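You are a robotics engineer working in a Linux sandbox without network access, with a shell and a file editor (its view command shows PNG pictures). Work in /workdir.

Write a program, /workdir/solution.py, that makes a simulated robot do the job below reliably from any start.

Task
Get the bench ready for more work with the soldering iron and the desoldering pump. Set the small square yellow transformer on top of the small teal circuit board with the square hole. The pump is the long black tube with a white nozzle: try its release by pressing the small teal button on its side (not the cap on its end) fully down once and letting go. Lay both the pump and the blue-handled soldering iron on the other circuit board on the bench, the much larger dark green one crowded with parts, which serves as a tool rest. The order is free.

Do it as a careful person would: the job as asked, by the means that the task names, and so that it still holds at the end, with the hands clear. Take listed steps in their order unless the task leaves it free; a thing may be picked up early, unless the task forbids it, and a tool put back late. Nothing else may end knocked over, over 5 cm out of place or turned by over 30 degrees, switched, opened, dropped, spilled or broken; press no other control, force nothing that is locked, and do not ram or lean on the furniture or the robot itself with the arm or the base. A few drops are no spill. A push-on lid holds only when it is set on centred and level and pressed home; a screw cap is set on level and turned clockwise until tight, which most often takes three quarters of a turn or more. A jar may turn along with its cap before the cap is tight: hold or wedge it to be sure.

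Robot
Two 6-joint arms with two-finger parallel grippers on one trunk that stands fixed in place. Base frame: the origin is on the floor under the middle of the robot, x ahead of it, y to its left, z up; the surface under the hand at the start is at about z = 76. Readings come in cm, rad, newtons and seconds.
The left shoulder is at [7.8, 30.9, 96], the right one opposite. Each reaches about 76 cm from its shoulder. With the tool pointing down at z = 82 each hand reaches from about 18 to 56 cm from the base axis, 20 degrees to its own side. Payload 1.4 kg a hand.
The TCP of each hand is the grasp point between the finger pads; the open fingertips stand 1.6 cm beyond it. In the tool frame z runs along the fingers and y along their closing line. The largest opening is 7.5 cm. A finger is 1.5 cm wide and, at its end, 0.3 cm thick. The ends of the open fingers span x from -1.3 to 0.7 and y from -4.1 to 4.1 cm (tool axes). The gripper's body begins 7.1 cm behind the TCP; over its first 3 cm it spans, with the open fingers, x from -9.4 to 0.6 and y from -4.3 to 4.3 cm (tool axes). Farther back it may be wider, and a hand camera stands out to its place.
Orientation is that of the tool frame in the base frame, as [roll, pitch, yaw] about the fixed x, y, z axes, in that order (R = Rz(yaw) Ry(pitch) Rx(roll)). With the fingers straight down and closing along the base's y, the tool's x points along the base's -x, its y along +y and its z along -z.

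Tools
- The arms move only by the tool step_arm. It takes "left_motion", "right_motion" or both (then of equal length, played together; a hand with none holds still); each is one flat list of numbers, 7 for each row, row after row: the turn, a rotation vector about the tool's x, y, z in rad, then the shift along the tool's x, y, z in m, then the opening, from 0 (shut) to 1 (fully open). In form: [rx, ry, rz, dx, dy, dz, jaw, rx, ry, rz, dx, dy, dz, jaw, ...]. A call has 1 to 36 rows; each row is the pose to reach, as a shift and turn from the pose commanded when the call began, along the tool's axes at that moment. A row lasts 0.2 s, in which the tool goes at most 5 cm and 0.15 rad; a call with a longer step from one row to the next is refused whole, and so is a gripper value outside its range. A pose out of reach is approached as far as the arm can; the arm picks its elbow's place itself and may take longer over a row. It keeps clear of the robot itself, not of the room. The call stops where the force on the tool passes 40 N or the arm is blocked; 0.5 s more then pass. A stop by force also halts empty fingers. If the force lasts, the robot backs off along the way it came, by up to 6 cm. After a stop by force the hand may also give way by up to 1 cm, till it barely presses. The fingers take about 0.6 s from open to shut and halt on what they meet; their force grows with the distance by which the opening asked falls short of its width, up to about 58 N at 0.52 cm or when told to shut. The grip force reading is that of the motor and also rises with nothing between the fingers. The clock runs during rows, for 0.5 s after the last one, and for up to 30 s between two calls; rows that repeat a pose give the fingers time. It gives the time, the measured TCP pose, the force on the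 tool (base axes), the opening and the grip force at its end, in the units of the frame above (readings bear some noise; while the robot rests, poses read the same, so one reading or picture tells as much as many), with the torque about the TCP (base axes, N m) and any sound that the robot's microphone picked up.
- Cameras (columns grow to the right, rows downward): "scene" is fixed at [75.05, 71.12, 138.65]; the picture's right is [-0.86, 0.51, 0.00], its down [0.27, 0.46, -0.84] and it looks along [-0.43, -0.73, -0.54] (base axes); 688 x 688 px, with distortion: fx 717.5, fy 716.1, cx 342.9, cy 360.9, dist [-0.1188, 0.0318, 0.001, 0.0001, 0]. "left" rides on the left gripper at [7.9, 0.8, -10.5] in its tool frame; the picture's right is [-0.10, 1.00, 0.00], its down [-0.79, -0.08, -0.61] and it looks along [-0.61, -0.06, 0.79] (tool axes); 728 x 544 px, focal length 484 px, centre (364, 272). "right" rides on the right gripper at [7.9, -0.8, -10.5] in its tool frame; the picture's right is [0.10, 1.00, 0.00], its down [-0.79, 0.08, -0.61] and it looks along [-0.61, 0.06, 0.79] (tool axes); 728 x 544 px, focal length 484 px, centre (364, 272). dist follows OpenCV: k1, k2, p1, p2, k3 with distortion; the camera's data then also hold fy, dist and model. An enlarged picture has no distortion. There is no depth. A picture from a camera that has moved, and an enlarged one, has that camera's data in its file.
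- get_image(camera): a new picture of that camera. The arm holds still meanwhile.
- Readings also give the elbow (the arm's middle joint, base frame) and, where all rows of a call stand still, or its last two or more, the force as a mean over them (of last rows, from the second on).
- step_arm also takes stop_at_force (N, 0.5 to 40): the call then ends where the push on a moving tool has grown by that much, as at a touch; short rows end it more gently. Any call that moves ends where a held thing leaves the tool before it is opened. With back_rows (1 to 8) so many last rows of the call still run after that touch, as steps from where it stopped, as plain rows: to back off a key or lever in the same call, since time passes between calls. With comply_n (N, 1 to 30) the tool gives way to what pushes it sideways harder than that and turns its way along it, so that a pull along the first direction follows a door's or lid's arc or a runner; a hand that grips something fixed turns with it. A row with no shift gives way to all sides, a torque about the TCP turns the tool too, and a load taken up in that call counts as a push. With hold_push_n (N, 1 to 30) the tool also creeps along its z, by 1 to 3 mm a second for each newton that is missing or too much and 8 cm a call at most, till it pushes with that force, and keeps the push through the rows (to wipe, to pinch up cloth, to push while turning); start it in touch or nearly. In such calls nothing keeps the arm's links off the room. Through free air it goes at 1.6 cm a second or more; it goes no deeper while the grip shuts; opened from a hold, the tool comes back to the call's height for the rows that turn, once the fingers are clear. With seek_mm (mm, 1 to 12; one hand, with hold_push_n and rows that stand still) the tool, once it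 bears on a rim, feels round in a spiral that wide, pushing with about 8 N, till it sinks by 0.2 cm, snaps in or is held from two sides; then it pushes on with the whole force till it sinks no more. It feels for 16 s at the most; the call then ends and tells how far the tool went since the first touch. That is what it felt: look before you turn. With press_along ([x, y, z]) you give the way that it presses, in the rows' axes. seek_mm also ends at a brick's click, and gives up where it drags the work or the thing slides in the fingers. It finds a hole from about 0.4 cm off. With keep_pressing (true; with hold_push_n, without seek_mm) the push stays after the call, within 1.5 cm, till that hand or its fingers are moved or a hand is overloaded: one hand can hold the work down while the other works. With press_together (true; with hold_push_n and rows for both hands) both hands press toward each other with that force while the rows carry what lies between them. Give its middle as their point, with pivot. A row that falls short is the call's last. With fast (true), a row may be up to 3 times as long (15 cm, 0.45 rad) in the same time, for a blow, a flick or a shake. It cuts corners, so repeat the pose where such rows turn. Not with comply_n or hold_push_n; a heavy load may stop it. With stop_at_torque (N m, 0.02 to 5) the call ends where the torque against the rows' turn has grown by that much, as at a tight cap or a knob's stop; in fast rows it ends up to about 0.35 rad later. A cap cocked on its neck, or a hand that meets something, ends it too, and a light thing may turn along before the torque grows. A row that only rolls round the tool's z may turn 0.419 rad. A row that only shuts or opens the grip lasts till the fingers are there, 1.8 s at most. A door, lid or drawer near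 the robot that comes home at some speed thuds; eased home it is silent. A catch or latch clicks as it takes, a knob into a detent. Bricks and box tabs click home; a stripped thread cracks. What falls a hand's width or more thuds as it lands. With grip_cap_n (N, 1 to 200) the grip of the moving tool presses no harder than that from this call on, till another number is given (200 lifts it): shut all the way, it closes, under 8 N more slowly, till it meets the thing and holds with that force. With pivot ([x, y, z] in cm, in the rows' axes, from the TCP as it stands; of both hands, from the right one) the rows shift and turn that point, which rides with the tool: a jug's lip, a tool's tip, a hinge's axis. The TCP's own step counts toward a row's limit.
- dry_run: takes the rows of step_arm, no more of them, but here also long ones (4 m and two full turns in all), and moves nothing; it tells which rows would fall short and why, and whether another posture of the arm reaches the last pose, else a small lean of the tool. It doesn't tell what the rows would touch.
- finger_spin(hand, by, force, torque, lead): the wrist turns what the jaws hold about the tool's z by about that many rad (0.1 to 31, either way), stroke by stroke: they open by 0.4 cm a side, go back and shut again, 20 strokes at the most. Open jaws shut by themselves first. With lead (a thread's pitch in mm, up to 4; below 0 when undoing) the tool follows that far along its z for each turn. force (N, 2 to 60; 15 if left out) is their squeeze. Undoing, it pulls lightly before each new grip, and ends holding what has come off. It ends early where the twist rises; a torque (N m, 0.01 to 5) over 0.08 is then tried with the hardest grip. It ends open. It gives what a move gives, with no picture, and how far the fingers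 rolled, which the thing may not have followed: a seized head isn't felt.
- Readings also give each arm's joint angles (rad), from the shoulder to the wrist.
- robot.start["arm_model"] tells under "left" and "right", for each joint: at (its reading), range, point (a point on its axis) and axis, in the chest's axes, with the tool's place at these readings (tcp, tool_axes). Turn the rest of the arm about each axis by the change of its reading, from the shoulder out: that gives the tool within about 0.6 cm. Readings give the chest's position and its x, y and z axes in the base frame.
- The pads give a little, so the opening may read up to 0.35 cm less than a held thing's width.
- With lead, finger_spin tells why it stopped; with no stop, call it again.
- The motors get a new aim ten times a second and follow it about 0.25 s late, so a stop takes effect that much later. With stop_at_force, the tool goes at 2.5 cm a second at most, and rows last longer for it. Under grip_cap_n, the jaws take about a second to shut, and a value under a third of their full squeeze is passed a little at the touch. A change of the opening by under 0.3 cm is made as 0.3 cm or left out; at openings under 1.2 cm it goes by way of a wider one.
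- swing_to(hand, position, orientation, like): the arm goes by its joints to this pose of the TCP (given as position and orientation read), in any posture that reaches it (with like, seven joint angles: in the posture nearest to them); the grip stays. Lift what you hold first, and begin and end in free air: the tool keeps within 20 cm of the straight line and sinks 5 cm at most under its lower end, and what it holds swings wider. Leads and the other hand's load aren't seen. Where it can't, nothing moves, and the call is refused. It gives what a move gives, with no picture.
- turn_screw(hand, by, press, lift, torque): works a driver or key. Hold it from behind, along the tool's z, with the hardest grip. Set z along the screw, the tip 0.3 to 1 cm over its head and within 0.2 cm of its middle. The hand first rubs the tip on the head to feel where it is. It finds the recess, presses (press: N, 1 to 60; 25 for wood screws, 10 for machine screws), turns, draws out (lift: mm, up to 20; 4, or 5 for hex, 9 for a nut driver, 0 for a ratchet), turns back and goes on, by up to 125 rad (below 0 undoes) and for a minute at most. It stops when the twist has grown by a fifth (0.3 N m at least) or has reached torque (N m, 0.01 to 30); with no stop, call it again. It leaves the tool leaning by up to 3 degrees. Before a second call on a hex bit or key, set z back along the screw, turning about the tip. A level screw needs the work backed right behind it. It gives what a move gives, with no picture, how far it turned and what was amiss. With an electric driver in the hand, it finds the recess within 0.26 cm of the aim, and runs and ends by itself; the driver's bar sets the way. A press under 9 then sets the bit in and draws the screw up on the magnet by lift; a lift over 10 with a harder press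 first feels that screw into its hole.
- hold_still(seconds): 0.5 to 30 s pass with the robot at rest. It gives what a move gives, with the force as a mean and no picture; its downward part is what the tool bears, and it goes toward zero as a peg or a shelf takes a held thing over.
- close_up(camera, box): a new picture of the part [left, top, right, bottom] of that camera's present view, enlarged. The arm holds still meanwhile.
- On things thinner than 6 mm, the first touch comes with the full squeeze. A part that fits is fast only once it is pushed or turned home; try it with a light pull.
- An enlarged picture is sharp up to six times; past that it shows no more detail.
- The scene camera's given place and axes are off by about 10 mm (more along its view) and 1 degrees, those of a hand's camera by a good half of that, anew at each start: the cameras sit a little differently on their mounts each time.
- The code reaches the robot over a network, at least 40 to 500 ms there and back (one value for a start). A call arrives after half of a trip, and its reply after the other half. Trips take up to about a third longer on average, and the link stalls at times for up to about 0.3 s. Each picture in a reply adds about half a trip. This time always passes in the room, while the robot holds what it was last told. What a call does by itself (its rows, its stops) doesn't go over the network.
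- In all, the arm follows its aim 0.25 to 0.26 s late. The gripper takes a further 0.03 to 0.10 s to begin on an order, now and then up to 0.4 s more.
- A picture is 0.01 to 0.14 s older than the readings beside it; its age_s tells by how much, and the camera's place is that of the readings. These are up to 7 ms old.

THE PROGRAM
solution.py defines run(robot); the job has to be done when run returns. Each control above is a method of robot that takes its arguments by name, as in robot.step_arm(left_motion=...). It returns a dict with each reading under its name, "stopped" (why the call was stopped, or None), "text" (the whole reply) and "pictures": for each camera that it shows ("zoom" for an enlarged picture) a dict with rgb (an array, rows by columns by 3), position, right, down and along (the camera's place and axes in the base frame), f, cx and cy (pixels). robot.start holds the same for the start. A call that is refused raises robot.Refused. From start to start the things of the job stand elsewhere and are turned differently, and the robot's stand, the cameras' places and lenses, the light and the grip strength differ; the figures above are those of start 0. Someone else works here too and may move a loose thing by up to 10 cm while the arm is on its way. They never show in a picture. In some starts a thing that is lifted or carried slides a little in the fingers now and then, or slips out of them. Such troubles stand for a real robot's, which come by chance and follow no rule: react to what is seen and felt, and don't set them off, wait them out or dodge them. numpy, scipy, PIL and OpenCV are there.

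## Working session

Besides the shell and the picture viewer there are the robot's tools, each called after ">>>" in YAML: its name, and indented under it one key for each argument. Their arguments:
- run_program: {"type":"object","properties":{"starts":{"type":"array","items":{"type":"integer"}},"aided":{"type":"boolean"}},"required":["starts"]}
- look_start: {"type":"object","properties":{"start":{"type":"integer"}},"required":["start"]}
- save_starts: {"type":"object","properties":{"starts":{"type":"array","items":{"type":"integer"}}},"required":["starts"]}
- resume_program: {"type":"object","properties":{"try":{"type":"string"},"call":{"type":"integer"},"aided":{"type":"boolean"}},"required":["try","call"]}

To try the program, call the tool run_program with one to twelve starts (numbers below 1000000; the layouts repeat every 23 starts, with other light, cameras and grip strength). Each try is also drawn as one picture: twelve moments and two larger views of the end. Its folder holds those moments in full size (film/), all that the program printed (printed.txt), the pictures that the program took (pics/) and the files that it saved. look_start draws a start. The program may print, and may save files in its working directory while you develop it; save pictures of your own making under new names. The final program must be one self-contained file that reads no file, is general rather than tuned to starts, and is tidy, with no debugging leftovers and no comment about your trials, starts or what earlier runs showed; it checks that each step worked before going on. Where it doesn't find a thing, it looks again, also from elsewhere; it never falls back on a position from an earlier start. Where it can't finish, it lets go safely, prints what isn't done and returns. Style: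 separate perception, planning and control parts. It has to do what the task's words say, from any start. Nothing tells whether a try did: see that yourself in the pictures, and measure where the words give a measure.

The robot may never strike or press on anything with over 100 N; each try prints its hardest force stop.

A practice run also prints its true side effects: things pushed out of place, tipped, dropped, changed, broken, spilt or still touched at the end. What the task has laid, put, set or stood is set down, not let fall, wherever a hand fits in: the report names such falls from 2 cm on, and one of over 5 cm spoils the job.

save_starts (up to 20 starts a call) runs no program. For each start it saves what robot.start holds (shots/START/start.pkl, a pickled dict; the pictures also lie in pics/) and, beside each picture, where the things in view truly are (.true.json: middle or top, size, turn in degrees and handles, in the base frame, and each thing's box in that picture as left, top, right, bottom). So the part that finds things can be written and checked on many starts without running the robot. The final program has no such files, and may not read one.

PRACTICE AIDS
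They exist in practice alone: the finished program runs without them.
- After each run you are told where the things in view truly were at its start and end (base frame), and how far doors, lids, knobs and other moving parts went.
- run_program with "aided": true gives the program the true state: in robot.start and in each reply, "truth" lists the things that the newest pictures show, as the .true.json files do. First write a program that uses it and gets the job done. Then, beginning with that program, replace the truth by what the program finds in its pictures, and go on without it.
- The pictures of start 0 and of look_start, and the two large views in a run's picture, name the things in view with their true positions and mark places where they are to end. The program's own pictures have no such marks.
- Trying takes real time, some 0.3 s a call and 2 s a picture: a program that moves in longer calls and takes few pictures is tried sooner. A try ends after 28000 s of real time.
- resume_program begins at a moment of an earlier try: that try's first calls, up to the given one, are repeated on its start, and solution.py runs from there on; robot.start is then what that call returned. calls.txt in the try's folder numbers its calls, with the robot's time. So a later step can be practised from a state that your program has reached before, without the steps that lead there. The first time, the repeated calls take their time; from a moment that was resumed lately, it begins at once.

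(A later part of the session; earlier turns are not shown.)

```bash
cd /workdir && cat src/30_find.py
```

```text
# ----------------------------------------------------------------------------------------------
# Perception: the things. A thing's pose has its x axis along its length.
# ----------------------------------------------------------------------------------------------

IRON, PUMP, TRANSFORMER = "soldering iron", "desoldering pump", "transformer"
GREEN_BOARD, TEAL_BOARD = "green board", "teal board"
SIZE = {IRON: np.array([21.8, 2.6, 2.2]), PUMP: np.array([20.0, 2.2, 2.2]),
        TRANSFORMER: np.array([3.0, 2.9, 1.3]), GREEN_BOARD: np.array([21.0, 17.0, 1.5]),
        TEAL_BOARD: np.array([11.5, 10.0, 1.7])}
GRIP_WIDTH = {IRON: 1.85, PUMP: 2.2, TRANSFORMER: 2.9}
GOALS = {IRON: GREEN_BOARD, PUMP: GREEN_BOARD, TRANSFORMER: TEAL_BOARD}
SURFACE = {GREEN_BOARD: 0.3, TEAL_BOARD: 1.7}
HOLE_MIDDLE = np.array([-1.6, 2.0, 0.85])
# The pump's x points to its nozzle and its z along the button; the iron's x points to its tip.
CAP, BUTTON, NOZZLE = np.array([-9.0, 0, 0]), np.array([-2.92, 0, 1.3]), np.array([9.25, 0, 0])
PUMP_MARKS = [(CAP, "teal", 0.6, 2.6), (BUTTON, "teal", 0.1, 1.3), (NOZZLE, "white", 0.25, 2.0)]
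ON_ITS_SIDE = 112 * DEG
TUBE = np.array(list(itertools.product(np.linspace(-1.5, 7, 12), (-0.7, -0.25, 0.25, 0.7), [0.0])))
FAN = np.array([level_pose((0, 0, 0), yaw * DEG) for yaw in range(0, 360, 3)])
# Rings round the iron's blue handle: place, radius, and how far to each side they are seen as blue.
HANDLE_RINGS = [(-8.0, 0.62, 1.05), (-7.0, 0.68, 1.5), (-2.0, 0.82, 1.5), (-1.0, 0.83, 1.05)]
WHEEL = np.array([-6.0, 0, 0.7])
IRON_RISE = 4 * DEG
# The transformer lies flat, or leans on a board's edge.
TRANSFORMER_LEANS = [np.eye(4)] + [pose_of(rotation=turn(22 * DEG * heading(yaw * DEG))) for yaw in (0, 90, 180, 270)]
WORK_RADIUS = 78.0
CORNERS = np.array(list(itertools.product((-0.5, 0.5), repeat=3)))


@dataclass
class Blob:
    middle: np.ndarray
    area: float
    outline: np.ndarray
    cut: np.ndarray


class Colours:
    """A view's colour masks and their blobs. The hand's own grey gives the white balance."""

    def __init__(self, view):
        self.view, self.found = view, {}

    @cached_property
    def masks(self):
        view = self.view
        hand = np.median(view.rgb[cv2.dilate(view.free, np.ones((51, 51), np.uint8)) == 0][::7], axis=0) + 1
        gains = np.clip(hand[1] / hand, 0.8, 1.1).astype(np.float32)
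        red, green, blue = (cv2.GaussianBlur(view.rgb.astype(np.float32), (0, 0), 0.9) * gains).transpose(2, 0, 1)
        yellow = (red > 0.83 * green) & (red < 1.08 * green) & (green > 70) & (green > 1.07 * blue) & (red > blue)
        pale = (green > 125) & (red > 0.8 * green) & (red < 1.15 * green)
        masks = {
            "greenish": (green > 1.14 * red + 3) & (blue < 1.15 * green) & (blue > 0.7 * green),
            "teal": (green > red + np.clip(0.7 * red, 50, 85)) & (blue < 1.2 * green) & (blue > 0.93 * green),
            "shiny": (green > 100) & (green > red) & (blue > 0.82 * green) & (blue < 1.03 * green),
            "white": (green > 130) & (red > 0.85 * green) & (blue > 0.8 * green),
            "blue": (blue > 1.35 * green) & (blue > 1.7 * red) & (blue > 70),
            "yellow": yellow,
            "pale": pale,
            "cream": pale | yellow,
            "deep yellow": yellow & (green > 1.17 * blue),
            "dark": (green < 135) & (red < 1.02 * blue + 1) & (red > 0.85 * green - 2) & (blue < 1.3 * green + 3),
            "bench": (red > 1.08 * blue) & (red > 0.93 * green),
        }
        masks["ground"] = (masks["greenish"] | masks["bench"]) & ~masks["dark"]
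        masks["cord"] = masks["dark"] | (green < 0.6 * cv2.morphologyEx(green, cv2.MORPH_CLOSE, disc(7)) - 10)
        return {colour: mask & view.free for colour, mask in masks.items()}

    @cached_property
    def grey(self):
        return cv2.GaussianBlur(self.view.rgb.mean(axis=2, dtype=np.float32), (0, 0), 0.9)

    @cached_property
    def ground_distance(self):
        """How many pixels each pixel lies from the bench and the boards; less than 0 on them."""
        ground = cv2.morphologyEx(self.masks["ground"], cv2.MORPH_OPEN, disc(1))
        outside, inside = (np.minimum(cv2.distanceTransform(mask, cv2.DIST_L2, 5), 99) for mask in (1 - ground, ground))
        return outside - inside

    def blobs(self, colour, close=0, open_=1):
        if (colour, close, open_) not in self.found:
            mask = cv2.morphologyEx(self.masks[colour], cv2.MORPH_CLOSE, disc(close))
            mask = cv2.morphologyEx(mask, cv2.MORPH_OPEN, disc(open_)) & self.view.free
            inner = cv2.erode(self.view.free, disc(2), borderValue=0)
            blobs = []
            for contour in cv2.findContours(mask, cv2.RETR_LIST, cv2.CHAIN_APPROX_NONE)[0]:
                moments, outline = cv2.moments(contour), contour[:, 0]
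                if moments["m00"] > 8 and cv2.contourArea(contour, True) < 0:
                    middle = np.array([moments["m10"], moments["m01"]]) / moments["m00"]
                    cut = inner[outline[:, 1], outline[:, 0]] == 0
                    blobs.append(Blob(middle, moments["m00"] + len(outline) / 2, outline.astype(float), cut))
            self.found[colour, close, open_] = blobs
        return self.found[colour, close, open_]

    def pixel_size(self, point):
        return max(transform(inverse(self.view.camera), point)[2], 1.0) / self.view.focal

    def sized(self, blobs, z, least, most):
        """The blobs that would be of this area (cm2) on the level z, with their places there."""
        places = [self.view.on_level(blob.middle, z) for blob in blobs]
        return [(blob, place) for blob, place in zip(blobs, places)
                if least < blob.area * self.pixel_size(place) ** 2 < most
                and norm(place - self.view.eye) < 55 and norm(place[:2]) < WORK_RADIUS]


def share(sights, colour, points, unseen=0.0):
    """The share of the points in view that have this colour; it tends to `unseen` if few are in view."""
    hits, seen = unseen, 1.0
    for sight in sights:
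        pixels = sight.view.project(points)
        hits = hits + sample(sight.masks[colour], pixels).sum(axis=-1)
        seen = seen + sample(sight.view.free, pixels).sum(axis=-1)
    return hits / seen


def strip(start, end, across):
    """Points on two lines beside a thing's axis, in its own frame."""
    return np.vstack([np.linspace([start, side, 0], [end, side, 0], 12) for side in (-across, across)])


def nudged(pose, change):
    """The pose shifted along the base's axes, turned about z, tipped, and rolled about its length."""
    across = unit(np.cross(UP, pose[:3, 0]))
    rotation = turn(UP * change[3]) @ turn(across * change[4]) @ pose[:3, :3] @ turn([change[5], 0, 0])
    return pose_of(pose[:3, 3] + change[:3], rotation)


def refine(guess, spread, misses):
    """The pose near `guess` that makes `misses` least; `spread` tells how far it may be off."""
    def weighed(change):
        miss = misses(nudged(guess, change * spread))
        return np.r_[miss * np.sqrt(2 / (1 + np.hypot(1, miss))), change]

    return nudged(guess, least_squares(weighed, np.zeros(6), max_nfev=30).x * spread)


def outline_misses(sight, blobs, points):
    """How far (cm) the points' outline lies from that of the blobs, in each of 16 directions."""
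    outline, cut = np.vstack([b.outline for b in blobs]), np.concatenate([b.cut for b in blobs])
    slant = yaw_of(np.linalg.svd(outline - outline.mean(axis=0), full_matrices=False)[2][0])
    angles = slant + np.arange(16) * np.pi / 8
    directions = np.array([np.cos(angles), np.sin(angles)])
    extents = outline @ directions
    misses = (sight.view.project(points) @ directions).max(axis=0) - extents.max(axis=0) - 0.5
    hidden = (cut[:, None] & (extents > extents.max(axis=0) - 2)).any(axis=0)
    return np.where(hidden, np.minimum(misses, 0), misses) * sight.pixel_size(points.mean(axis=0))


def best_of(candidates, least):
    score, pose = max(candidates, key=lambda candidate: candidate[0], default=(-np.inf, None))
    return pose if score >= least else None


def distinct(poses, distance, angle):
    kept = []
    for pose in poses:
        if all(norm(pose[:3, 3] - other[:3, 3]) > distance or norm(pose[:3, 0] - other[:3, 0]) > angle
               for other in kept):
            kept.append(pose)
    return kept


def pump_marks(sights, pose, gate):
    """The blobs that show the cap, the button and the nozzle of a pump near this pose."""
    marks = []
    for sight, (index, (spot, colour, least, most)) in itertools.product(sights, enumerate(PUMP_MARKS)):
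        point = transform(pose, spot * [1, 1, 0 if gate > BUTTON[2] else 1])
        size, pixel = sight.pixel_size(point), sight.view.project(point)
        blobs = [b for b in sight.blobs(colour) if least < b.area * size ** 2 < most and b.cut.mean() < 0.1]
        blob = min(blobs, key=lambda b: norm(b.middle - pixel), default=None)
        if blob and norm(blob.middle - pixel) * size < gate:
            marks.append((index, sight, blob.middle, size))
    return marks


def guess_pump(sights, z):
    """Poses that lay the tube through two of its marks, or from its nozzle along something black."""
    guesses = []
    for sight, roll in itertools.product(sights, (0, -ON_ITS_SIDE, ON_ITS_SIDE)):
        rolled = pose_of(rotation=turn([roll, 0, 0]))
        spots = transform(rolled, [CAP, BUTTON, NOZZLE])
        seen = [[place for _, place in sight.sized(sight.blobs(colour), z + spot[2], least, most)]
                for spot, (_, colour, least, most) in zip(spots, PUMP_MARKS)]
        poses = []
        for i, j in itertools.combinations(range(3), 2):
            span = spots[j] - spots[i]
            poses += [level_pose(a, yaw_of(b - a) - yaw_of(span)) @ pose_of(-spots[i]) @ rolled
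                      for a, b in itertools.product(seen[i], seen[j])
                      if abs(norm(b - a) - norm(span)) < 0.8 + 0.07 * norm(span)]
        for nozzle in seen[2] if roll == 0 else []:
            fan = pose_of(nozzle) @ FAN @ pose_of(-NOZZLE, turn([np.pi, 0, 0]))
            poses.append(fan[share([sight], "dark", transform_all(fan, TUBE)).argmax()])
        guesses += [(share([sight], "dark", transform(levelled(pose), TUBE)), pose) for pose in poses]
    guesses = [pose for black, pose in guesses if black > 0.5]
    guesses.sort(key=lambda pose: share(sights, "ground", transform(levelled(pose), TUBE), 1.0) - 0.02 * pose[2, 2])
    return distinct(guesses, 0.7, 0.07)[:12]


def tube_misses(sight, pose):
    """How far (cm) the tube would stand out over the bench or a board, at some places along it."""
    axis = transform(pose, np.linspace([-1.5, 0, 0], [6.5, 0, 0], 5))
    pixels = sight.view.project(axis)
    room = sample(sight.ground_distance, pixels, 99) * [sight.pixel_size(point) for point in axis]
    return np.maximum(0, 1.0 - room)


def button_exposure(sights, pose):
    """In about how many of the views the button of a pump in this pose would show."""
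    button = transform(pose, [BUTTON])
    return sum(np.clip(0.7 + 2 * unit(sight.view.eye - button[0]) @ pose[:3, 2], 0, 1)
               for sight in sights if sight.view.shows(button)[0])


def fit_pump(sights, guess, spread):
    """How well (about 0 to 1) a pump near the guess explains the views, and its pose."""
    def misses(pose):
        return np.concatenate([(sight.view.project(transform(pose, PUMP_MARKS[index][0])) - pixel) * size / 0.06
                               for index, sight, pixel, size in marks] + [tube_misses(s, pose) / 0.15 for s in sights])

    wanted = min(0.6 * len(sights), 1.8)
    sights = [sight for sight in sights if sight.view.shows(transform(guess, TUBE)).any()]
    if not sights:
        return 0.0, guess
    pose = guess
    for gate in (1.9, 0.5):
        marks = pump_marks(sights, pose, gate)
        pose = refine(guess, spread, misses)
    marks = pump_marks(sights, pose, 0.4)
    kinds = {mark[0] for mark in marks}
    if 1 not in kinds and button_exposure(sights, pose) > 1.0:
        rolled = [with_roll(pose, way * ON_ITS_SIDE) for way in (-1, 1)]
        pose = min(pose, *rolled, key=partial(button_exposure, sights))
    in_view = sum(sight.view.shows(transform(pose, [CAP, BUTTON, NOZZLE])).sum() for sight in sights)
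    marked = 0.1 * len(kinds) + 0.3 * len(marks) / max(in_view, 3)
    tube = with_roll(pose, 0)
    black, ground = (share(sights, colour, transform(tube, TUBE)) for colour in ("dark", "ground"))
    guard = min(share(sights, "ground", transform(pose, strip(-8, -3.5, 0.1) - depth * UP)) for depth in (0, 0.7))
    around = min(share(sights, "ground", transform(tube, side), 0.2) for side in np.split(strip(-8, 7, 1.9), 2))
    views = sum(sight.view.shows(transform(pose, TUBE)).mean() for sight in sights)
    doubt = 3 * ground + 0.7 * guard + max(0, 0.2 - around) + 0.4 * max(0, wanted - views)
    oddness = max(0, abs(pose[2, 0]) - 0.07) + 0.1 * (pose[2, 2] < -0.8)
    return marked + 0.6 * black - doubt - oddness - 0.2, pose


def iron_likeness(sights, poses):
    """For each pose, how much the colours along it are those of the iron (1 at best)."""
    def part(colour, points, unseen):
        return share(sights, colour, transform_all(poses, points), unseen)

    blue = part("blue", strip(-7.6, -1.4, 0.25) + 0.35 * UP, 0.0)
    grip = part("dark", strip(-0.4, 3.0, 0.35) + 0.4 * UP, 0.6)
    shaft = 1 - part("bench", strip(5.5, 9.0, 0.1), 0.3) - part("greenish", strip(5.5, 9.0, 0.1), 0.0)
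    wheel = 1 - part("blue", WHEEL + strip(-0.25, 0.25, 0.3), 0.5)
    return 0.7 * blue + 0.45 * grip + 0.15 * shaft + 0.15 * wheel - 0.4


def guess_iron(sights, z):
    guesses = []
    for sight in sights:
        for _, place in sight.sized(sight.blobs("blue", close=2), z, 2.5, 22):
            poses = np.array([level_pose(place + ahead * heading(yaw), yaw)
                              for yaw in np.arange(0, 360, 6) * DEG for ahead in (2.5, 3.5, 4.5, 6.0)])
            likeness = iron_likeness([sight], poses)
            guesses.append((likeness.max(), poses[likeness.argmax()]))
    guesses.sort(key=lambda guess: -guess[0])
    poses = distinct([guess for likeness, guess in guesses if likeness > 0.45], 1.5, 0.3)[:5]
    reverse = level_pose((HANDLE_RINGS[0][0] + HANDLE_RINGS[-1][0], 0, 0), np.pi)
    return [nudged(pose @ way, [0, 0, 0, 0, -IRON_RISE, 0]) for pose in poses for way in (np.eye(4), reverse)]


def handle_points(pose, eye):
    """The part of the blue handle's surface that faces a camera at `eye`."""
    towards = transform(inverse(pose), eye)
    return transform(pose, [(x, radius * np.cos(angle), radius * np.sin(angle)) for x, radius, arc in HANDLE_RINGS
                            for angle in np.arctan2(towards[2], towards[1]) + np.linspace(-arc, arc, 13)])


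def handle_blobs(sight, pose):
    """The blue blobs that lie along the handle of an iron near this pose."""
    axis = transform(pose, strip(HANDLE_RINGS[0][0], HANDLE_RINGS[-1][0], 0))
    size, pixels = sight.pixel_size(axis.mean(axis=0)), sight.view.project(axis)
    blobs = [b for b in sight.blobs("blue", close=2)
             if b.area * size ** 2 > 0.5 and norm(pixels - b.middle).min() * size < 1.3]
    return blobs if sum(b.area for b in blobs) * size ** 2 > 2.5 else []


def fit_iron(sights, guess, spread):
    """How well (about 0 to 1) an iron near the guess explains the views, and its pose."""
    def misses(pose):
        return np.concatenate([outline_misses(s, blobs, handle_points(pose, s.view.eye)) for s, blobs in shown]) / 0.1

    shown = [(sight, blobs) for sight in sights for blobs in [handle_blobs(sight, guess)] if blobs]
    if not shown:
        return 0.0, guess
    pose = refine(guess, spread, misses)
    return iron_likeness(sights, pose[None])[0] - 0.1 * np.mean(np.minimum(abs(misses(pose)), 6)), pose


def transformer_blobs(sight):
    return [blob for colour, close in (("pale", 1), ("yellow", 1), ("deep yellow", 3))
            for blob in sight.blobs(colour, close, open_=5)]


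def guess_transformer(sights, z):
    guesses = []
    for sight in sights:
        for blob, place in sight.sized(transformer_blobs(sight), z, 6.0, 19):
            if blob.cut.mean() < 0.15:
                poses = [level_pose(place, yaw) for yaw in np.arange(0, 90, 10) * DEG]
                misses = [outline_misses(sight, [blob], transform(pose, CORNERS * SIZE[TRANSFORMER])) for pose in poses]
                guesses.append(poses[np.std(misses, axis=1).argmin()])
    return [pose @ lean for pose in distinct(guesses, 0.7, 2.0) for lean in TRANSFORMER_LEANS]


def pin_contrast(sights, pose):
    """How striped the picture is beyond the two ends of the transformer, where its pins would be."""
    contrasts = [0.0]
    for sight, end in itertools.product(sights, (-1, 1)):
        spots = [[[end * x, y, -0.1] for y in np.linspace(-1.1, 1.1, 34)] for x in np.linspace(1.7, 2.5, 7)]
        pixels = sight.view.project(transform(pose, spots))
        body = cv2.convexHull(sight.view.project(transform(pose, CORNERS * SIZE[TRANSFORMER])).astype(np.float32))
        clear = [cv2.pointPolygonTest(body, tuple(line[17]), True) < -1 for line in pixels]
        grey = np.log(sample(sight.grey, pixels) + 20)[clear & sight.view.shows(transform(pose, spots)).all(axis=1)]
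        if len(grey):
            ripple = abs(2 * grey[:, 4:-4] - grey[:, :-8] - grey[:, 8:])
            contrasts.append(np.median(ripple, axis=1).max())
    return max(contrasts)


def fit_transformer(sights, guess, spread):
    """How well (about 0 to 1) a transformer near the guess explains the views, and its pose."""
    def outline(sight, blob, pose):
        return outline_misses(sight, [blob], transform(pose, CORNERS * (SIZE[TRANSFORMER] - 0.1)))

    def misses(pose):
        return np.concatenate([outline(sight, blob, pose) for sight, blob in shown.items()]) / 0.08

    shown = {}
    for sight in sights:
        size, pixel = sight.pixel_size(guess[:3, 3]), sight.view.project(guess[:3, 3])
        blobs = [b for b in transformer_blobs(sight)
                 if norm(b.middle - pixel) * size < 1.8 and 4 < b.area * size ** 2 < 20]
        if blobs:
            shown[sight] = min(blobs, key=lambda blob: abs(outline(sight, blob, guess).mean()))
    if not shown:
        return 0.0, guess
    pose = refine(guess, spread, misses)
    cream = share(sights, "cream", transform(pose, strip(-1.0, 1.0, 0.8) + 0.5 * UP))
    yellow = share(sights, "yellow", transform(pose, strip(-0.6, 0.6, 0.3) + 0.5 * UP))
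    around = share(sights, "cream", transform(pose, [3.2 * heading(angle) for angle in np.arange(0, 6.2, 0.3)]))
    score = cream - 0.3 * np.mean(np.minimum(abs(misses(pose)), 5)) - max(0, 0.2 - yellow) - 0.3 * around
    score -= 0.2 * (len(shown) < min(2, len(sights))) + 0.2 * norm(pose[:2, 2])
    return score, max(pose, pose @ level_pose((0, 0, 0), np.pi / 2), key=lambda turned: pin_contrast(shown, turned))


FINDERS = {IRON: (guess_iron, fit_iron), PUMP: (guess_pump, fit_pump),
           TRANSFORMER: (guess_transformer, fit_transformer)}
SPREAD = {IRON: np.array([2, 2, 0.5, 0.3, 0.03, 1e-3]), PUMP: np.array([3, 3, 0.5, 0.5, 0.04, 1.5]),
          TRANSFORMER: np.array([1, 1, 0.6, 0.3, 1e-3, 1e-3])}
BENCH_TRUST = {IRON: 0.05, PUMP: 0.3, TRANSFORMER: 0.02}
LEAST_SCORE = 0.35


def lies_on(thing, board_name, board, margin=0.0):
    """Whether the thing's middle is over the board, at least `margin` from its edges."""
    return board_name in SURFACE and all(
        abs(transform(inverse(board), thing[:3, 3])[:2]) < SIZE[board_name][:2] / 2 - margin)


def without(places, *names):
    return {name: pose for name, pose in places.items() if name not in names}


def placed(pose, balls):
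    """Balls (x, y, z, radius), taken from this pose's frame to the base frame."""
    return np.column_stack([transform(pose, balls[:, :3]), balls[:, 3]])


def body_balls(name, pose):
    length, width = SIZE[name][:2]
    return placed(pose, np.array([(x, 0, 0, width / 2) for x in np.linspace(-0.5, 0.5, 12) * (length - width)]))


def gap_to_things(balls, places):
    gaps = [norm(np.maximum(abs(transform(inverse(levelled(pose)), balls[:, :3])) - SIZE[name] / 2, 0)) - balls[:, 3]
            for name, pose in places.items()]
    return np.min(gaps, initial=np.inf)


def find_thing(name, sights, places, least):
    """The thing's pose as these views show it, or None. With nothing under it, it must lie flat on the bench."""
    guess, fit = FINDERS[name]
    flat = BENCH_Z + 0.1 + SIZE[name][2] / 2
    guesses = guess(sights, flat) + guess(sights, flat + 1.3) + ([places[name]] if name in places else [])
    pose = best_of([fit(sights, pose, SPREAD[name]) for pose in guesses], least)
    if pose is None or any(lies_on(pose, other, place) for other, place in places.items()):
        return pose
    lying = moved(pose, (flat - pose[2, 3]) * UP)
    if pose[2, 3] < flat + 0.7 or gap_to_things(body_balls(name, lying), without(places, name)) > 0:
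        return fit(sights, lying, SPREAD[name] * [1, 1, BENCH_TRUST[name], 1, 1, 1])[1]
    return pose


def track_thing(name, sight, pose):
    """The thing's pose in one view, if it still lies within about a centimetre of `pose`, or None."""
    seen = best_of([FINDERS[name][1]([sight], pose, SPREAD[name] * [0.2, 0.2, 0.03, 0.06, 0.1, 0.2])], 0.1)
    if seen is None or norm(seen[:3, 3] - pose[:3, 3]) > 1.3:
        return None
    turned = yaw_of(seen[:3, 0]) - yaw_of(pose[:3, 0])
    return seen @ level_pose((0, 0, 0), wrap(turned, np.pi / 2) - turned)


def shows_body(name, sight, pose):
    """Whether a view from too near to show the whole thing has its colour where its middle should be."""
    colour, start, end = {IRON: ("dark", -0.4, 3.0), PUMP: ("dark", 0.0, 6.0), TRANSFORMER: ("cream", -1, 1)}[name]
    return share([sight], colour, transform(with_roll(pose, 0), strip(start, end, 0.35) + 0.4 * UP), 1.0) > 0.5


def cord_share(sights, name, pose, along):
    """How much of the places where the fingers would come down beside the thing is taken by the black cord."""
    spots = np.vstack([strip(along - 1.6, along + 1.6, GRIP_WIDTH[name] / 2 + gap) for gap in (0.4, 0.7, 1.1)])
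    steepest = max(sights, key=lambda sight: -abs(unit(sight.view.eye - pose[:3, 3]) @ levelled(pose)[:3, 1]))
    return share([steepest], "cord", transform(levelled(pose), spots))


def clutter(sights, name, pose, spot):
    """How much of the bench round the middle of a spot is taken by black things other than this one."""
    points = transform(spot, np.vstack([strip(-5, 3, across) for across in (0.3, 0.9, 1.5, 2.1, 2.7)]) - 0.7 * UP)
    own = (abs(transform(inverse(levelled(pose)), points)) < SIZE[name] / 2 + 1.5).all(axis=1)
    return share(sights, "dark", points[~own])


def cord_passes(sights, pose):
    """The places along the lying pump where the cord comes close: on its near or left side, and on the other."""
    along, sides = np.arange(-12, 12, 0.1), []
    axis = transform(pose, along[:, None] * [1, 0, 0])
    for side in np.sign(pose[1, 1] - pose[0, 1]) * np.array([1, -1]):
        dark, seen = 0, 0.5
        for sight in sights:
            line = axis + side * 1.8 * unit(np.cross(sight.view.eye - pose[:3, 3], pose[:3, 0]))
            dark += np.convolve(sample(sight.masks["dark"], sight.view.project(line)), np.ones(15), "same") > 1.5
            seen += sight.view.shows(line)
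        sides.append(along[dark / seen > 0.45])
    return sides


def cord_hooks_cap(sights, pose):
    """Whether the cord bends round the pump's rear end, without lying over its tube."""
    near, far = cord_passes(sights, pose)
    return len(near) > 0 and np.median(near) < BUTTON[0] and all(far < BUTTON[0])


def is_in_place(name, places):
    pose, board = places[name], GOALS[name]
    ends = [pose @ pose_of((end * SIZE[name][0], 0, 0)) for end in (-0.33, 0.33)]
    return (lies_on(pose, board, places[board], 2.0) and all(lies_on(end, board, places[board]) for end in ends)
            and pose[2, 3] > BENCH_Z + SURFACE[board] + SIZE[name][2] / 2 - 0.6)


def tools_cross(places):
    """Whether one of the two tools lies on the other."""
    if IRON not in places or PUMP not in places:
        return False
    iron, pump = (transform(places[name], np.linspace([-9, 0, 0], [9, 0, 0], 40))[:, :2] for name in (IRON, PUMP))
    return norm(iron[:, None] - pump).min() < 0.6


class BoardMap:
    """A top view of where the pictures show a board and where they show something else."""

    SCALE, CORNER, SPAN, RIM = 2.5, np.array([8.0, -65.0]), (70, 130), 1.5

    def __init__(self, name, sights):
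        self.name, self.sights, layers = name, sights, 0
        z = BENCH_Z + SURFACE[name]
        for sight in sights:
            masks = np.dstack([sight.masks[colour] for colour in ("greenish", "shiny", "bench")] + [sight.view.free])
            masks = cv2.blur(masks.astype(np.float32), (5, 5))
            layers = layers + sight.view.from_above(masks, self.CORNER, self.SPAN, self.SCALE, z)
        self.seen = (layers[..., 3] > 0.9).astype(np.float32)
        greenish, shiny, bench = (layers[..., :3] / np.maximum(layers[..., 3:], 0.9)).transpose(2, 0, 1)
        shiny = shiny * cv2.dilate((greenish > 0.3).astype(np.uint8), disc(3 * self.SCALE))
        teal = cv2.morphologyEx(cv2.morphologyEx(shiny, cv2.MORPH_CLOSE, disc(1)), cv2.MORPH_OPEN, disc(4))
        green = cv2.morphologyEx(np.minimum(2 * greenish, 1), cv2.MORPH_CLOSE, disc(4)) * (1 - bench)
        if name == TEAL_BOARD:
            self.inside, self.outside = teal + np.maximum(teal, green) - 1, 1 - teal - np.maximum(teal, green)
        else:
            self.inside, self.outside = 1.5 * green - 0.5 - 0.5 * bench - teal, 1 - 2 * green * (1 - teal)

    def scores(self, yaw):
        """How well the board fits at this yaw with its middle in each cell, and how much of it is in view."""
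        def mean(layer, weights):
            return cv2.filter2D(layer * self.seen, -1, weights / weights.sum(), borderType=cv2.BORDER_CONSTANT)

        steps = np.arange(-40, 41) / self.SCALE
        grid = np.stack(np.meshgrid(steps, steps, indexing="ij"), axis=-1)
        beyond = (abs(grid @ turn([0, 0, yaw])[:2, :2]) - SIZE[self.name][:2] / 2).max(axis=-1)
        body = np.clip(0.5 - beyond * self.SCALE, 0, 1)
        rim = np.clip(0.5 - (beyond - self.RIM) * self.SCALE, 0, 1) - body
        return 0.6 * mean(self.inside, body) + 0.4 * mean(self.outside, rim), 0.6 * mean(1, body) + 0.4 * mean(1, rim)

    def find(self, least):
        """The board's pose, or None."""
        candidates = []
        for yaw in np.arange(0, 180, 2) * DEG:
            scores = self.scores(yaw)[0]
            cell = np.unravel_index(scores.argmax(), scores.shape)
            position = np.r_[self.CORNER + np.array(cell) / self.SCALE, BENCH_Z + SIZE[self.name][2] / 2]
            candidates.append((scores[cell], level_pose(position, yaw)))
        pose = best_of(candidates, least)
        if pose is None or self.name != TEAL_BOARD:
            return pose
        hole = HOLE_MIDDLE + strip(-0.8, 0.8, 0.8)
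        turns = [pose @ level_pose((0, 0, 0), quarter * np.pi / 2) for quarter in range(4)]
        return min(turns, key=lambda turned: sum(share(self.sights, colour, transform(turned, hole), 0.4)
                                                 for colour in ("shiny", "greenish")))


def track_board(name, earlier, sight, pose):
    """The board's pose in one view, by how its pattern has shifted since the earlier views, or None."""
    z = BENCH_Z + SURFACE[name]
    now = flat_features(sight.view, pose[:3, 3], 44, z)
    pairs = np.vstack([pair_features(flat_features(old.view, pose[:3, 3], 28, z), now, 16) for old in earlier])
    pairs = pairs[(abs(transform(inverse(pose), pairs[:, 0])[:, :2]) < SIZE[name][:2] / 2).all(axis=1)]
    if len(pairs) < 10:
        return None
    motion, agreeing = cv2.estimateAffinePartial2D(*pairs[..., :2].transpose(1, 0, 2).copy(), ransacReprojThreshold=0.5)
    if agreeing.sum() < 10 or abs(norm(motion[:, 0]) - 1) > 0.15:
        return None
    return level_pose([*motion @ pose[[0, 1, 3], 3], pose[2, 3]], yaw_of(motion[:, :2] @ pose[:2, 0]))
```

```bash
cd /workdir && cat src/40_plan.py
```

```text
# ----------------------------------------------------------------------------------------------
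# Planning
# ----------------------------------------------------------------------------------------------

# Where along each thing the fingers may take it, with costs: clear of the wheel, the hot end and the button.
GRIP_SPOTS = {IRON: {0.3: 0.0, 1.0: 0.3, -0.7: 0.2, -2.2: 0.7, -3.6: 1.3},
              PUMP: {1.0: 0.0, 2.5: 0.3, 4.0: 0.6, 5.5: 1.0}, TRANSFORMER: {0.0: 0.0}}
BUTTON_SPAN = 3.0
MOST_TWIST = 20 * DEG
APPROACH_GAP = 2.0
PAD_MIDDLE = -0.5
TIP_CLEARANCE = 0.2
HOVER = 3.5
CARRY_HEIGHT = {IRON: 4.5, PUMP: 4.5, TRANSFORMER: 3.3}
RUN_IN = 9.0
SIDE_STEP = 4.5
TRAVEL_HEIGHT = 6.0
TOOL_LANE = 2.7
PARKING = {IRON: (46, -8), PUMP: (45, 5), TRANSFORMER: (40, 14)}
# A flat part of the teal board, clear of its hole and its raised solder joints.
TRANSFORMER_SPOT = np.array([2.0, 0.6, 0.0])


@cache
def hand_balls(opening):
    """Balls (x, y, z, radius) in the tool frame that cover the fingers, the hand and its camera."""
    balls = []
    for z, radius in ((1.45, 0.22), (0.5, 0.35), (-0.7, 0.45), (-2.0, 0.65), (-3.6, 0.95), (-5.5, 1.25)):
        for x in np.linspace(0.55 - 0.7 * radius, 0.88 * z - 2.1 + 0.7 * radius, 4):
            balls += [(x, side * (opening / 2 + radius), z, radius) for side in (-1, 1)]
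    balls += [(x, y, -8.5, 2.2) for x in (-1.4, -4.4, -7.4) for y in (-5, -2.5, 0, 2.5, 5)]
    balls += [(-4.4, 0, -12, 3.8), (-4.4, 0, -16.5, 5.5), (-4.4, 0, -20, 5.5), (-4.4, 0, -24, 5.0)]
    return np.array(balls + [(3.5, 0, -11, 1.0), (8.3, 0, -11, 1.8)])


def gap_to_bench(balls):
    return (balls[:, 2] - balls[:, 3]).min() - BENCH_Z


def steps(first, last, step):
    """Angles from `first` to `last` degrees."""
    return np.arange(first, last + step / 2, step) * DEG


def strain(model, tool):
    """A cost that grows as the hand turns from the way its arm points."""
    return 0.3 * (wrap(tool_angles(tool)[0] - model.bearing(tool[:3, 3])) / (90 * DEG)) ** 4


def cheapest(what, options, *surcharges):
    """The best option, led by its whole cost. Options begin with a first cost, to which the surcharges add."""
    queue = sorted((option[0], index, 0) for index, option in enumerate(options))
    while queue and queue[0][0] < np.inf:
        cost, index, paid = heapq.heappop(queue)
        if paid == len(surcharges):
            return (cost, *options[index][1:])
        heapq.heappush(queue, (cost + surcharges[paid](*options[index][1:]), index, paid + 1))
    raise StepFailed(f"there is no way to {what}")


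def only_if(condition):
    return 0.0 if condition else np.inf


def cost_of(plan, *arguments):
    try:
        return plan(*arguments)[0]
    except StepFailed:
        return np.inf


@dataclass(frozen=True)
class Grip:
    """Where a hand takes a thing: how far along it, facing its front or back, how it leans and stands back."""

    along: float
    facing: float
    pitch: float
    roll: float
    setback: float = 0.0

    @cached_property
    def pose(self):
        """The tool's pose in the thing's frame."""
        return self.on(np.eye(4))

    @property
    def twist(self):
        """The hand's lean about the thing's own x axis."""
        return self.roll * np.cos(self.facing)

    def on(self, thing):
        """The tool's pose on a lying thing."""
        pad = tool_pose(transform(thing, [self.along, 0, 0]), yaw_of(thing[:3, 0]) + self.facing, self.pitch, self.roll)
        return pad @ pose_of((-PAD_MIDDLE, 0, -self.setback))

    def deepest(self, name, opening):
        """This grip with the fingertips just over what the thing lies on."""
        tips = placed(replace(self, setback=0.0).pose, hand_balls(opening)[:8])
        rise = TIP_CLEARANCE - SIZE[name][2] / 2 - (tips[:, 2] - tips[:, 3]).min()
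        return replace(self, setback=rise / np.cos(self.pitch) / np.cos(self.roll))


@dataclass
class Handling:
    """What a hand is to do with a thing.

    `spots` gives the cost of each place along it that the fingers may take, and `width` its width there. `goals`
    are the poses in which it may be laid down, with their costs; with none it stays where it is. The twists tell
    how the hand should lean about its length when it takes it and when it lets go.
    """

    name: str
    spots: dict
    width: float
    goals: list
    first_twist: float = 0.0
    last_twist: float = 0.0


def plan_rise(model, tool, height=TRAVEL_HEIGHT):
    """The pose to which a low hand is drawn up so that all of it is this high over the bench."""
    low = max(0, height - gap_to_bench(placed(tool, hand_balls(FULL_OPENING))))
    poses = (moved(backed(tool, back * low), low * (1 + back * tool[2, 2]) * UP) for back in (0.5, 1.0, 0.0))
    return next((pose for pose in poses if model.reaches(pose, slack=0)), tool)


def plan_vantages(model, target, distance, turns):
    """Poses from which the hand's camera sees the target just above the fingers."""
    poses = []
    ahead = pose_of(np.array([-7.9, 0, 10.5]) - distance * np.array([-np.sin(29 * DEG), 0, np.cos(29 * DEG)]))
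    for turned in turns:
        for lean in sorted(steps(-20, 45, 5), key=abs):
            pitch, roll = lean * np.cos(turned), -lean * np.sin(turned)
            pose = tool_pose(target, model.bearing(target) + turned, pitch, roll) @ ahead
            pose = moved(pose, max(0, TRAVEL_HEIGHT - gap_to_bench(placed(pose, hand_balls(FULL_OPENING)))) * UP)
            if model.reaches(pose):
                poses.append(pose)
                break
    return poses


def plan_grasp(models, handling, places):
    """The cost of this handling, with the best hand and grip for it."""
    name, thing, opening = handling.name, places[handling.name], handling.width + APPROACH_GAP
    others = {other: pose for other, pose in without(places, name).items() if not lies_on(thing, other, pose, 0)}
    balls, options = hand_balls(opening), []
    for facing, pitch, roll in itertools.product((0, np.pi), steps(-20, 40, 5), steps(-25, 25, 5)):
        shape = Grip(0.0, facing, pitch, roll).deepest(name, opening)
        for along, cost in handling.spots.items():
            grip = replace(shape, along=along)
            tool = grip.on(thing)
            gap = gap_to_things(placed(tool, balls), others)
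            cost += (pitch / (30 * DEG)) ** 2 + ((grip.twist - handling.first_twist) / (10 * DEG)) ** 2
            cost += 2 * max(0, 1 - gap) + 40 * max(0, 0.3 - gap)
            options += [(cost + strain(model, tool) + 0.3 * (hand == "left"), hand, grip)
                        for hand, model in models.items() if model.may_reach(tool)]

    @cache
    def next_step(hand, grip):
        return cost_of(plan_set_down, models[hand], handling, grip) if handling.goals else 0.0

    def reach(hand, grip):
        tool = grip.on(thing)
        return only_if(models[hand].reaches(tool, backed(tool, HOVER), moved(tool, CARRY_HEIGHT[name] * UP)))

    def outlook(hand, grip):
        plain = Grip(min(handling.spots, key=handling.spots.get), grip.facing, grip.pitch, 0.0)
        return np.clip(next_step(hand, plain) - 1.0, 0, 20)

    def proof(hand, grip):
        return max(0, next_step(hand, grip) - outlook(hand, grip) - 1.5)

    return cheapest(f"grasp the {name}", options, outlook, reach, proof)


def parking_places(name, places, sights):
    """Poses, with their costs, in which the thing may wait on the bench, clear of all else and easy to take."""
    options = []
    for x, y, yaw in itertools.product(range(40, 53, 3), range(-16, 25, 3), steps(0, 330, 30)):
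        pose = level_pose((x, y, BENCH_Z + SIZE[name][2] / 2), yaw)
        cost = 2 * max(0, 4 - gap_to_things(body_balls(name, pose), without(places, name)))
        cost += 0.12 * norm(pose[:2, 3] - PARKING[name]) + abs(wrap(yaw - yaw_of(places[name][:3, 0]))) / np.pi
        options.append((cost + 30 * clutter(sights, name, places[name], pose), pose))
    options = heapq.nsmallest(80, options, key=lambda option: option[0])
    return [(cost - options[0][0], pose) for cost, pose in options]


def resting_places(name, places):
    """Poses in which the thing may lie on its board, with costs that keep the iron's cord off the pump."""
    board = places[GOALS[name]]
    board = moved(board, (BENCH_Z + SURFACE[GOALS[name]] + SIZE[name][2] / 2 - board[2, 3]) * UP)
    if name == TRANSFORMER:
        poses = [board @ level_pose(TRANSFORMER_SPOT, yaw) for yaw in steps(0, 270, 90)]
        origin = places[name][:3, 3] + [RUN_IN / 2, 0, 0]
        return [(2 * abs(unit(origin - pose[:3, 3]) @ pose[:3, 1]), pose) for pose in poses]
    options = []
    for yaw, lane in itertools.product(steps(0, 345, 15), TOOL_LANE * np.linspace(-1.75, 1.75, 15)):
        pose = board @ level_pose((0, 0, 0), yaw) @ pose_of((0, lane, 0))
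        cost = 3 * abs(np.sin(yaw)) + 0.8 * abs(abs(lane) - TOOL_LANE)
        cost += 4 * max(0, 2.4 - gap_to_things(body_balls(name, pose), without(places, name, *SURFACE)))
        if name == IRON:
            start = yaw_of(places[IRON][:3, 0])
            cost += abs(wrap(yaw_of(pose[:3, 0]) - start)) / np.pi + 0.7 * pose[1, 0]
            cost += 0.1 * (pose[:3, 3] - board[:3, 3]) @ [-1, 1, 0]
        elif not lies_on(places.get(IRON, np.eye(4)), GREEN_BOARD, board):
            cost += 0.1 * (pose[:3, 3] - board[:3, 3]) @ [1, 1, 0]
        options.append((cost, pose))
    return options


def plan_set_down(model, handling, grip):
    """The cost of laying the held thing down in one of its goals, and the tool's pose when it lies there."""
    options = []
    shapes = [replace(grip, roll=roll).deepest(handling.name, handling.width) for roll in steps(-25, 25, 5)]
    for (cost, pose), shape in itertools.product(handling.goals, shapes):
        tool = pose @ shape.pose
        if cost < 8 and model.may_reach(tool):
            options.append((cost + ((shape.twist - handling.last_twist) / (10 * DEG)) ** 2 + strain(model, tool), tool))
    return cheapest(f"set the {handling.name} down", options,
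                    lambda tool: only_if(model.reaches(tool, moved(tool, 5 * UP))))


def plan_carry(model, name, start, end, places):
    """The poses on the way to `end`.

    The transformer comes over its board's edge pins first, lest a fall tip it. The pump comes up to the iron
    from the side, lest its cap hook the cord.
    """
    entries = []
    if name == TRANSFORMER:
        entries = [moved(end, way * RUN_IN * heading(tool_angles(end)[0])) for way in (-1, 1)]
        entries.sort(key=lambda pose: separation(pose, start)[0])
    elif name == PUMP and IRON in places and separation(end, places[IRON])[0] < 4 * TOOL_LANE:
        entries = [moved(end, way * SIDE_STEP * heading(tool_angles(end)[0] + np.pi / 2)) for way in (-1, 1)]
        entries.sort(key=lambda pose: -separation(pose, places[IRON])[0])
    return [entry for entry in entries[:1] if model.reaches(entry, slack=0)] + [end]


def laying(name, places):
    """Takes the thing to its board."""
    return Handling(name, GRIP_SPOTS[name], GRIP_WIDTH[name], resting_places(name, places))


def parking(name, places, sights, roll=0.0):
    """Takes the thing to a handy place on the bench, and rolls it by this much on the way."""
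    twist = np.clip(roll / 2, -MOST_TWIST, MOST_TWIST)
    return Handling(name, GRIP_SPOTS[name], GRIP_WIDTH[name], parking_places(name, places, sights), -twist, twist)


def turning(name, places, grip, tool):
    """Lays the held thing down under the hand, across the way it lay, which takes it off a cord that was under it."""
    pad, goals = transform(tool, [PAD_MIDDLE, 0, grip.setback]), []
    for angle in steps(-105, 105, 15):
        pose = level_pose((*pad[:2], BENCH_Z + SIZE[name][2] / 2), yaw_of(places[name][:3, 0]) + angle)
        pose = pose @ pose_of((-grip.along, 0, 0))
        gap = gap_to_things(body_balls(name, pose), without(places, name))
        goals.append((7 * (1 - abs(np.sin(angle))) + 2 * max(0, 2.5 - gap), pose))
    return Handling(name, {}, GRIP_WIDTH[name], goals)


def button_slant(pump):
    """How far the pump is rolled from where its button points straight sideways."""
    return wrap(roll_of(pump) - np.pi / 2, np.pi)


def squeezing(places):
    """Takes the lying pump with one pad on its button and the other on the tube behind it."""
    return Handling(PUMP, {BUTTON[0]: 0.0}, BUTTON_SPAN, [], button_slant(places[PUMP]) / 2)
```

```bash
cd /workdir && cat src/50_control.py
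```

```text
# ----------------------------------------------------------------------------------------------
# Control
# ----------------------------------------------------------------------------------------------

class Arm:
    """Moves one hand to true poses and tells what it feels and sees."""

    MOST_ROWS = 36
    LONGEST_ROW = np.array([4.5, 0.135])
    # Friction stops each joint this far short of its aim.
    LAG = np.array([0.22, 0.55, 0.37, 0.30, 0.38, 0.32]) * DEG
    BEARING_PUSH = 0.7
    LEG_STEPS = 3
    MOST_DRAG = 2.5

    def __init__(self, robot, readings, hand, arms):
        self.robot, self.readings, self.hand, self.arms = robot, readings, hand, arms
        self.model = ArmModel(robot.start, hand)
        self.aim, self.opening, self.load = self.angles, FULL_OPENING, None
        self.take_aim()

    @property
    def angles(self):
        return np.array(self.readings[f"{self.hand}_joint angles"])[ArmModel.JOINTS]

    @property
    def pose(self):
        return self.model.true_pose(self.angles)

    @property
    def width(self):
        return self.readings[f"{self.hand}_width"]

    @property
    def force(self):
        return np.array(self.readings[f"{self.hand}_ft_force"])

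    def look(self):
        picture = self.robot.get_image(camera=self.hand)["pictures"][self.hand]
        return Colours(View(picture, self.hand, self.model, self.angles, self.width))

    def take_aim(self):
        """Makes the pose that the arm reads its aim, since rows count from the aim and that is never told."""
        self.aim = self.angles
        position, orientation, like = (self.readings[f"{self.hand}_{key}"]
                                       for key in ("position", "orientation", "joint angles"))
        with suppress(self.robot.Refused):
            self.readings.update(
                self.robot.swing_to(hand=self.hand, position=position, orientation=orientation, like=like))

    def send(self, aims, **options):
        """Plays aims, given as joint readings, with the present opening."""
        way = [self.aim]
        for aim in aims:
            length = separation(self.model.read_pose(way[-1]), self.model.read_pose(aim))
            way += list(np.linspace(way[-1], aim, int(max(length / self.LONGEST_ROW)) + 2)[1:])
        jaw = np.clip(self.opening / FULL_OPENING, 0, 1)
        for first in range(1, len(way), self.MOST_ROWS):
            part = way[first:first + self.MOST_ROWS]
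            changes = [inverse(self.model.read_pose(self.aim)) @ self.model.read_pose(aim) for aim in part]
            rows = np.concatenate([np.r_[turn_vector(c[:3, :3]), c[:3, 3] / 100, jaw] for c in changes])
            reply = self.robot.step_arm(**{f"{self.hand}_motion": rows.tolist()}, **options)
            self.readings.update(reply)
            self.aim = part[-1]
            if reply["stopped"] or "out of reach" in reply["text"]:
                for arm in self.arms.values():
                    arm.take_aim()
                raise StepFailed(f"the {self.hand} arm stopped: {reply['stopped'] or 'out of reach'}")

    def way_through(self, poses, step):
        way = [self.angles]
        for pose in poses:
            way += self.model.way(way[-1], pose, step)
        return way

    def follow(self, way):
        """Goes along a way of joint readings, with each joint aimed ahead by its lag."""
        aims = way[1:] + self.LAG * np.clip(np.diff(way, axis=0) / (0.05 * DEG), -1, 1)
        self.send([*aims, aims[-1]])

    def move(self, *poses, step=3.0):
        self.follow(self.way_through(poses, step))

    def carry(self, poses):
        """Takes a load through the poses leg by leg, and gives way if something holds it back."""
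        way = self.way_through(poses, 1.6)
        for first in range(0, len(way) - 1, self.LEG_STEPS):
            gone = way[:first + self.LEG_STEPS + 1]
            self.follow(gone[first:])
            if separation(self.pose, self.model.true_pose(gone[-1]))[0] > self.MOST_DRAG:
                self.follow(gone[::-1][:2 * self.LEG_STEPS + 1])
                raise HeldBack(f"something holds the {self.hand} hand back")

    def settle(self, pose, tolerance):
        """Works off what is left between the hand and a pose close by, unless something is in the way."""
        for leniency in (1.0, 1.2, 1.5, 2.0):
            distance, angle = separation(self.pose, pose)
            if distance < leniency * tolerance and angle < leniency * 1.5 * DEG or self.force[2] > 6:
                break
            goal = self.model.way(self.angles, pose, 3.0)[-1]
            miss, lead = goal - self.angles, self.aim - self.angles
            lead = np.where(lead * miss > 0, lead, 0.8 * self.LAG * np.clip(miss / (0.05 * DEG), -1, 1))
            self.send([goal + lead] * 2)
        if separation(self.pose, pose)[0] > 0.7:
            raise StepFailed(f"something keeps the {self.hand} hand from its place")

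    def travel(self, pose):
        """Takes the empty hand to a pose in free air, drawing it up first if it is low."""
        self.move(plan_rise(self.model, self.pose), pose)

    def lower(self, most):
        """Goes down in small steps until something bears the hand. Tells whether anything did."""
        start = self.pose
        for depth in np.arange(0.4, most + self.BEARING_PUSH, 0.4):
            self.move(moved(start, -depth * UP))
            if self.pose[2, 3] > start[2, 3] - depth + self.BEARING_PUSH:
                self.send([self.angles])
                return True
        return False

    def open(self, opening):
        if opening != self.opening:
            self.opening = opening
            self.send([self.aim] * 2)

    def shut(self, force):
        self.opening = 0.0
        self.send([self.aim] * 6, grip_cap_n=force)

    @property
    def holds(self):
        return self.opening == 0 and self.width > 0.9

    def back_off(self, distance, step):
        """Draws the hand back along its fingers, as far as the arm can."""
        poses = (backed(self.pose, share * distance) for share in (1, 0.7, 0.4))
        self.move(next((pose for pose in poses if self.model.reaches(pose, slack=0)), self.pose), step=step)

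    def let_go(self, width=0.0):
        """Opens the fingers just enough, and draws them clear before opening farther."""
        width, self.load = max(width, self.width), None
        self.open(width + 0.9)
        self.back_off(1.2, step=0.4)
        self.open(width + 2.5)
        self.back_off(HOVER, step=1.0)
```

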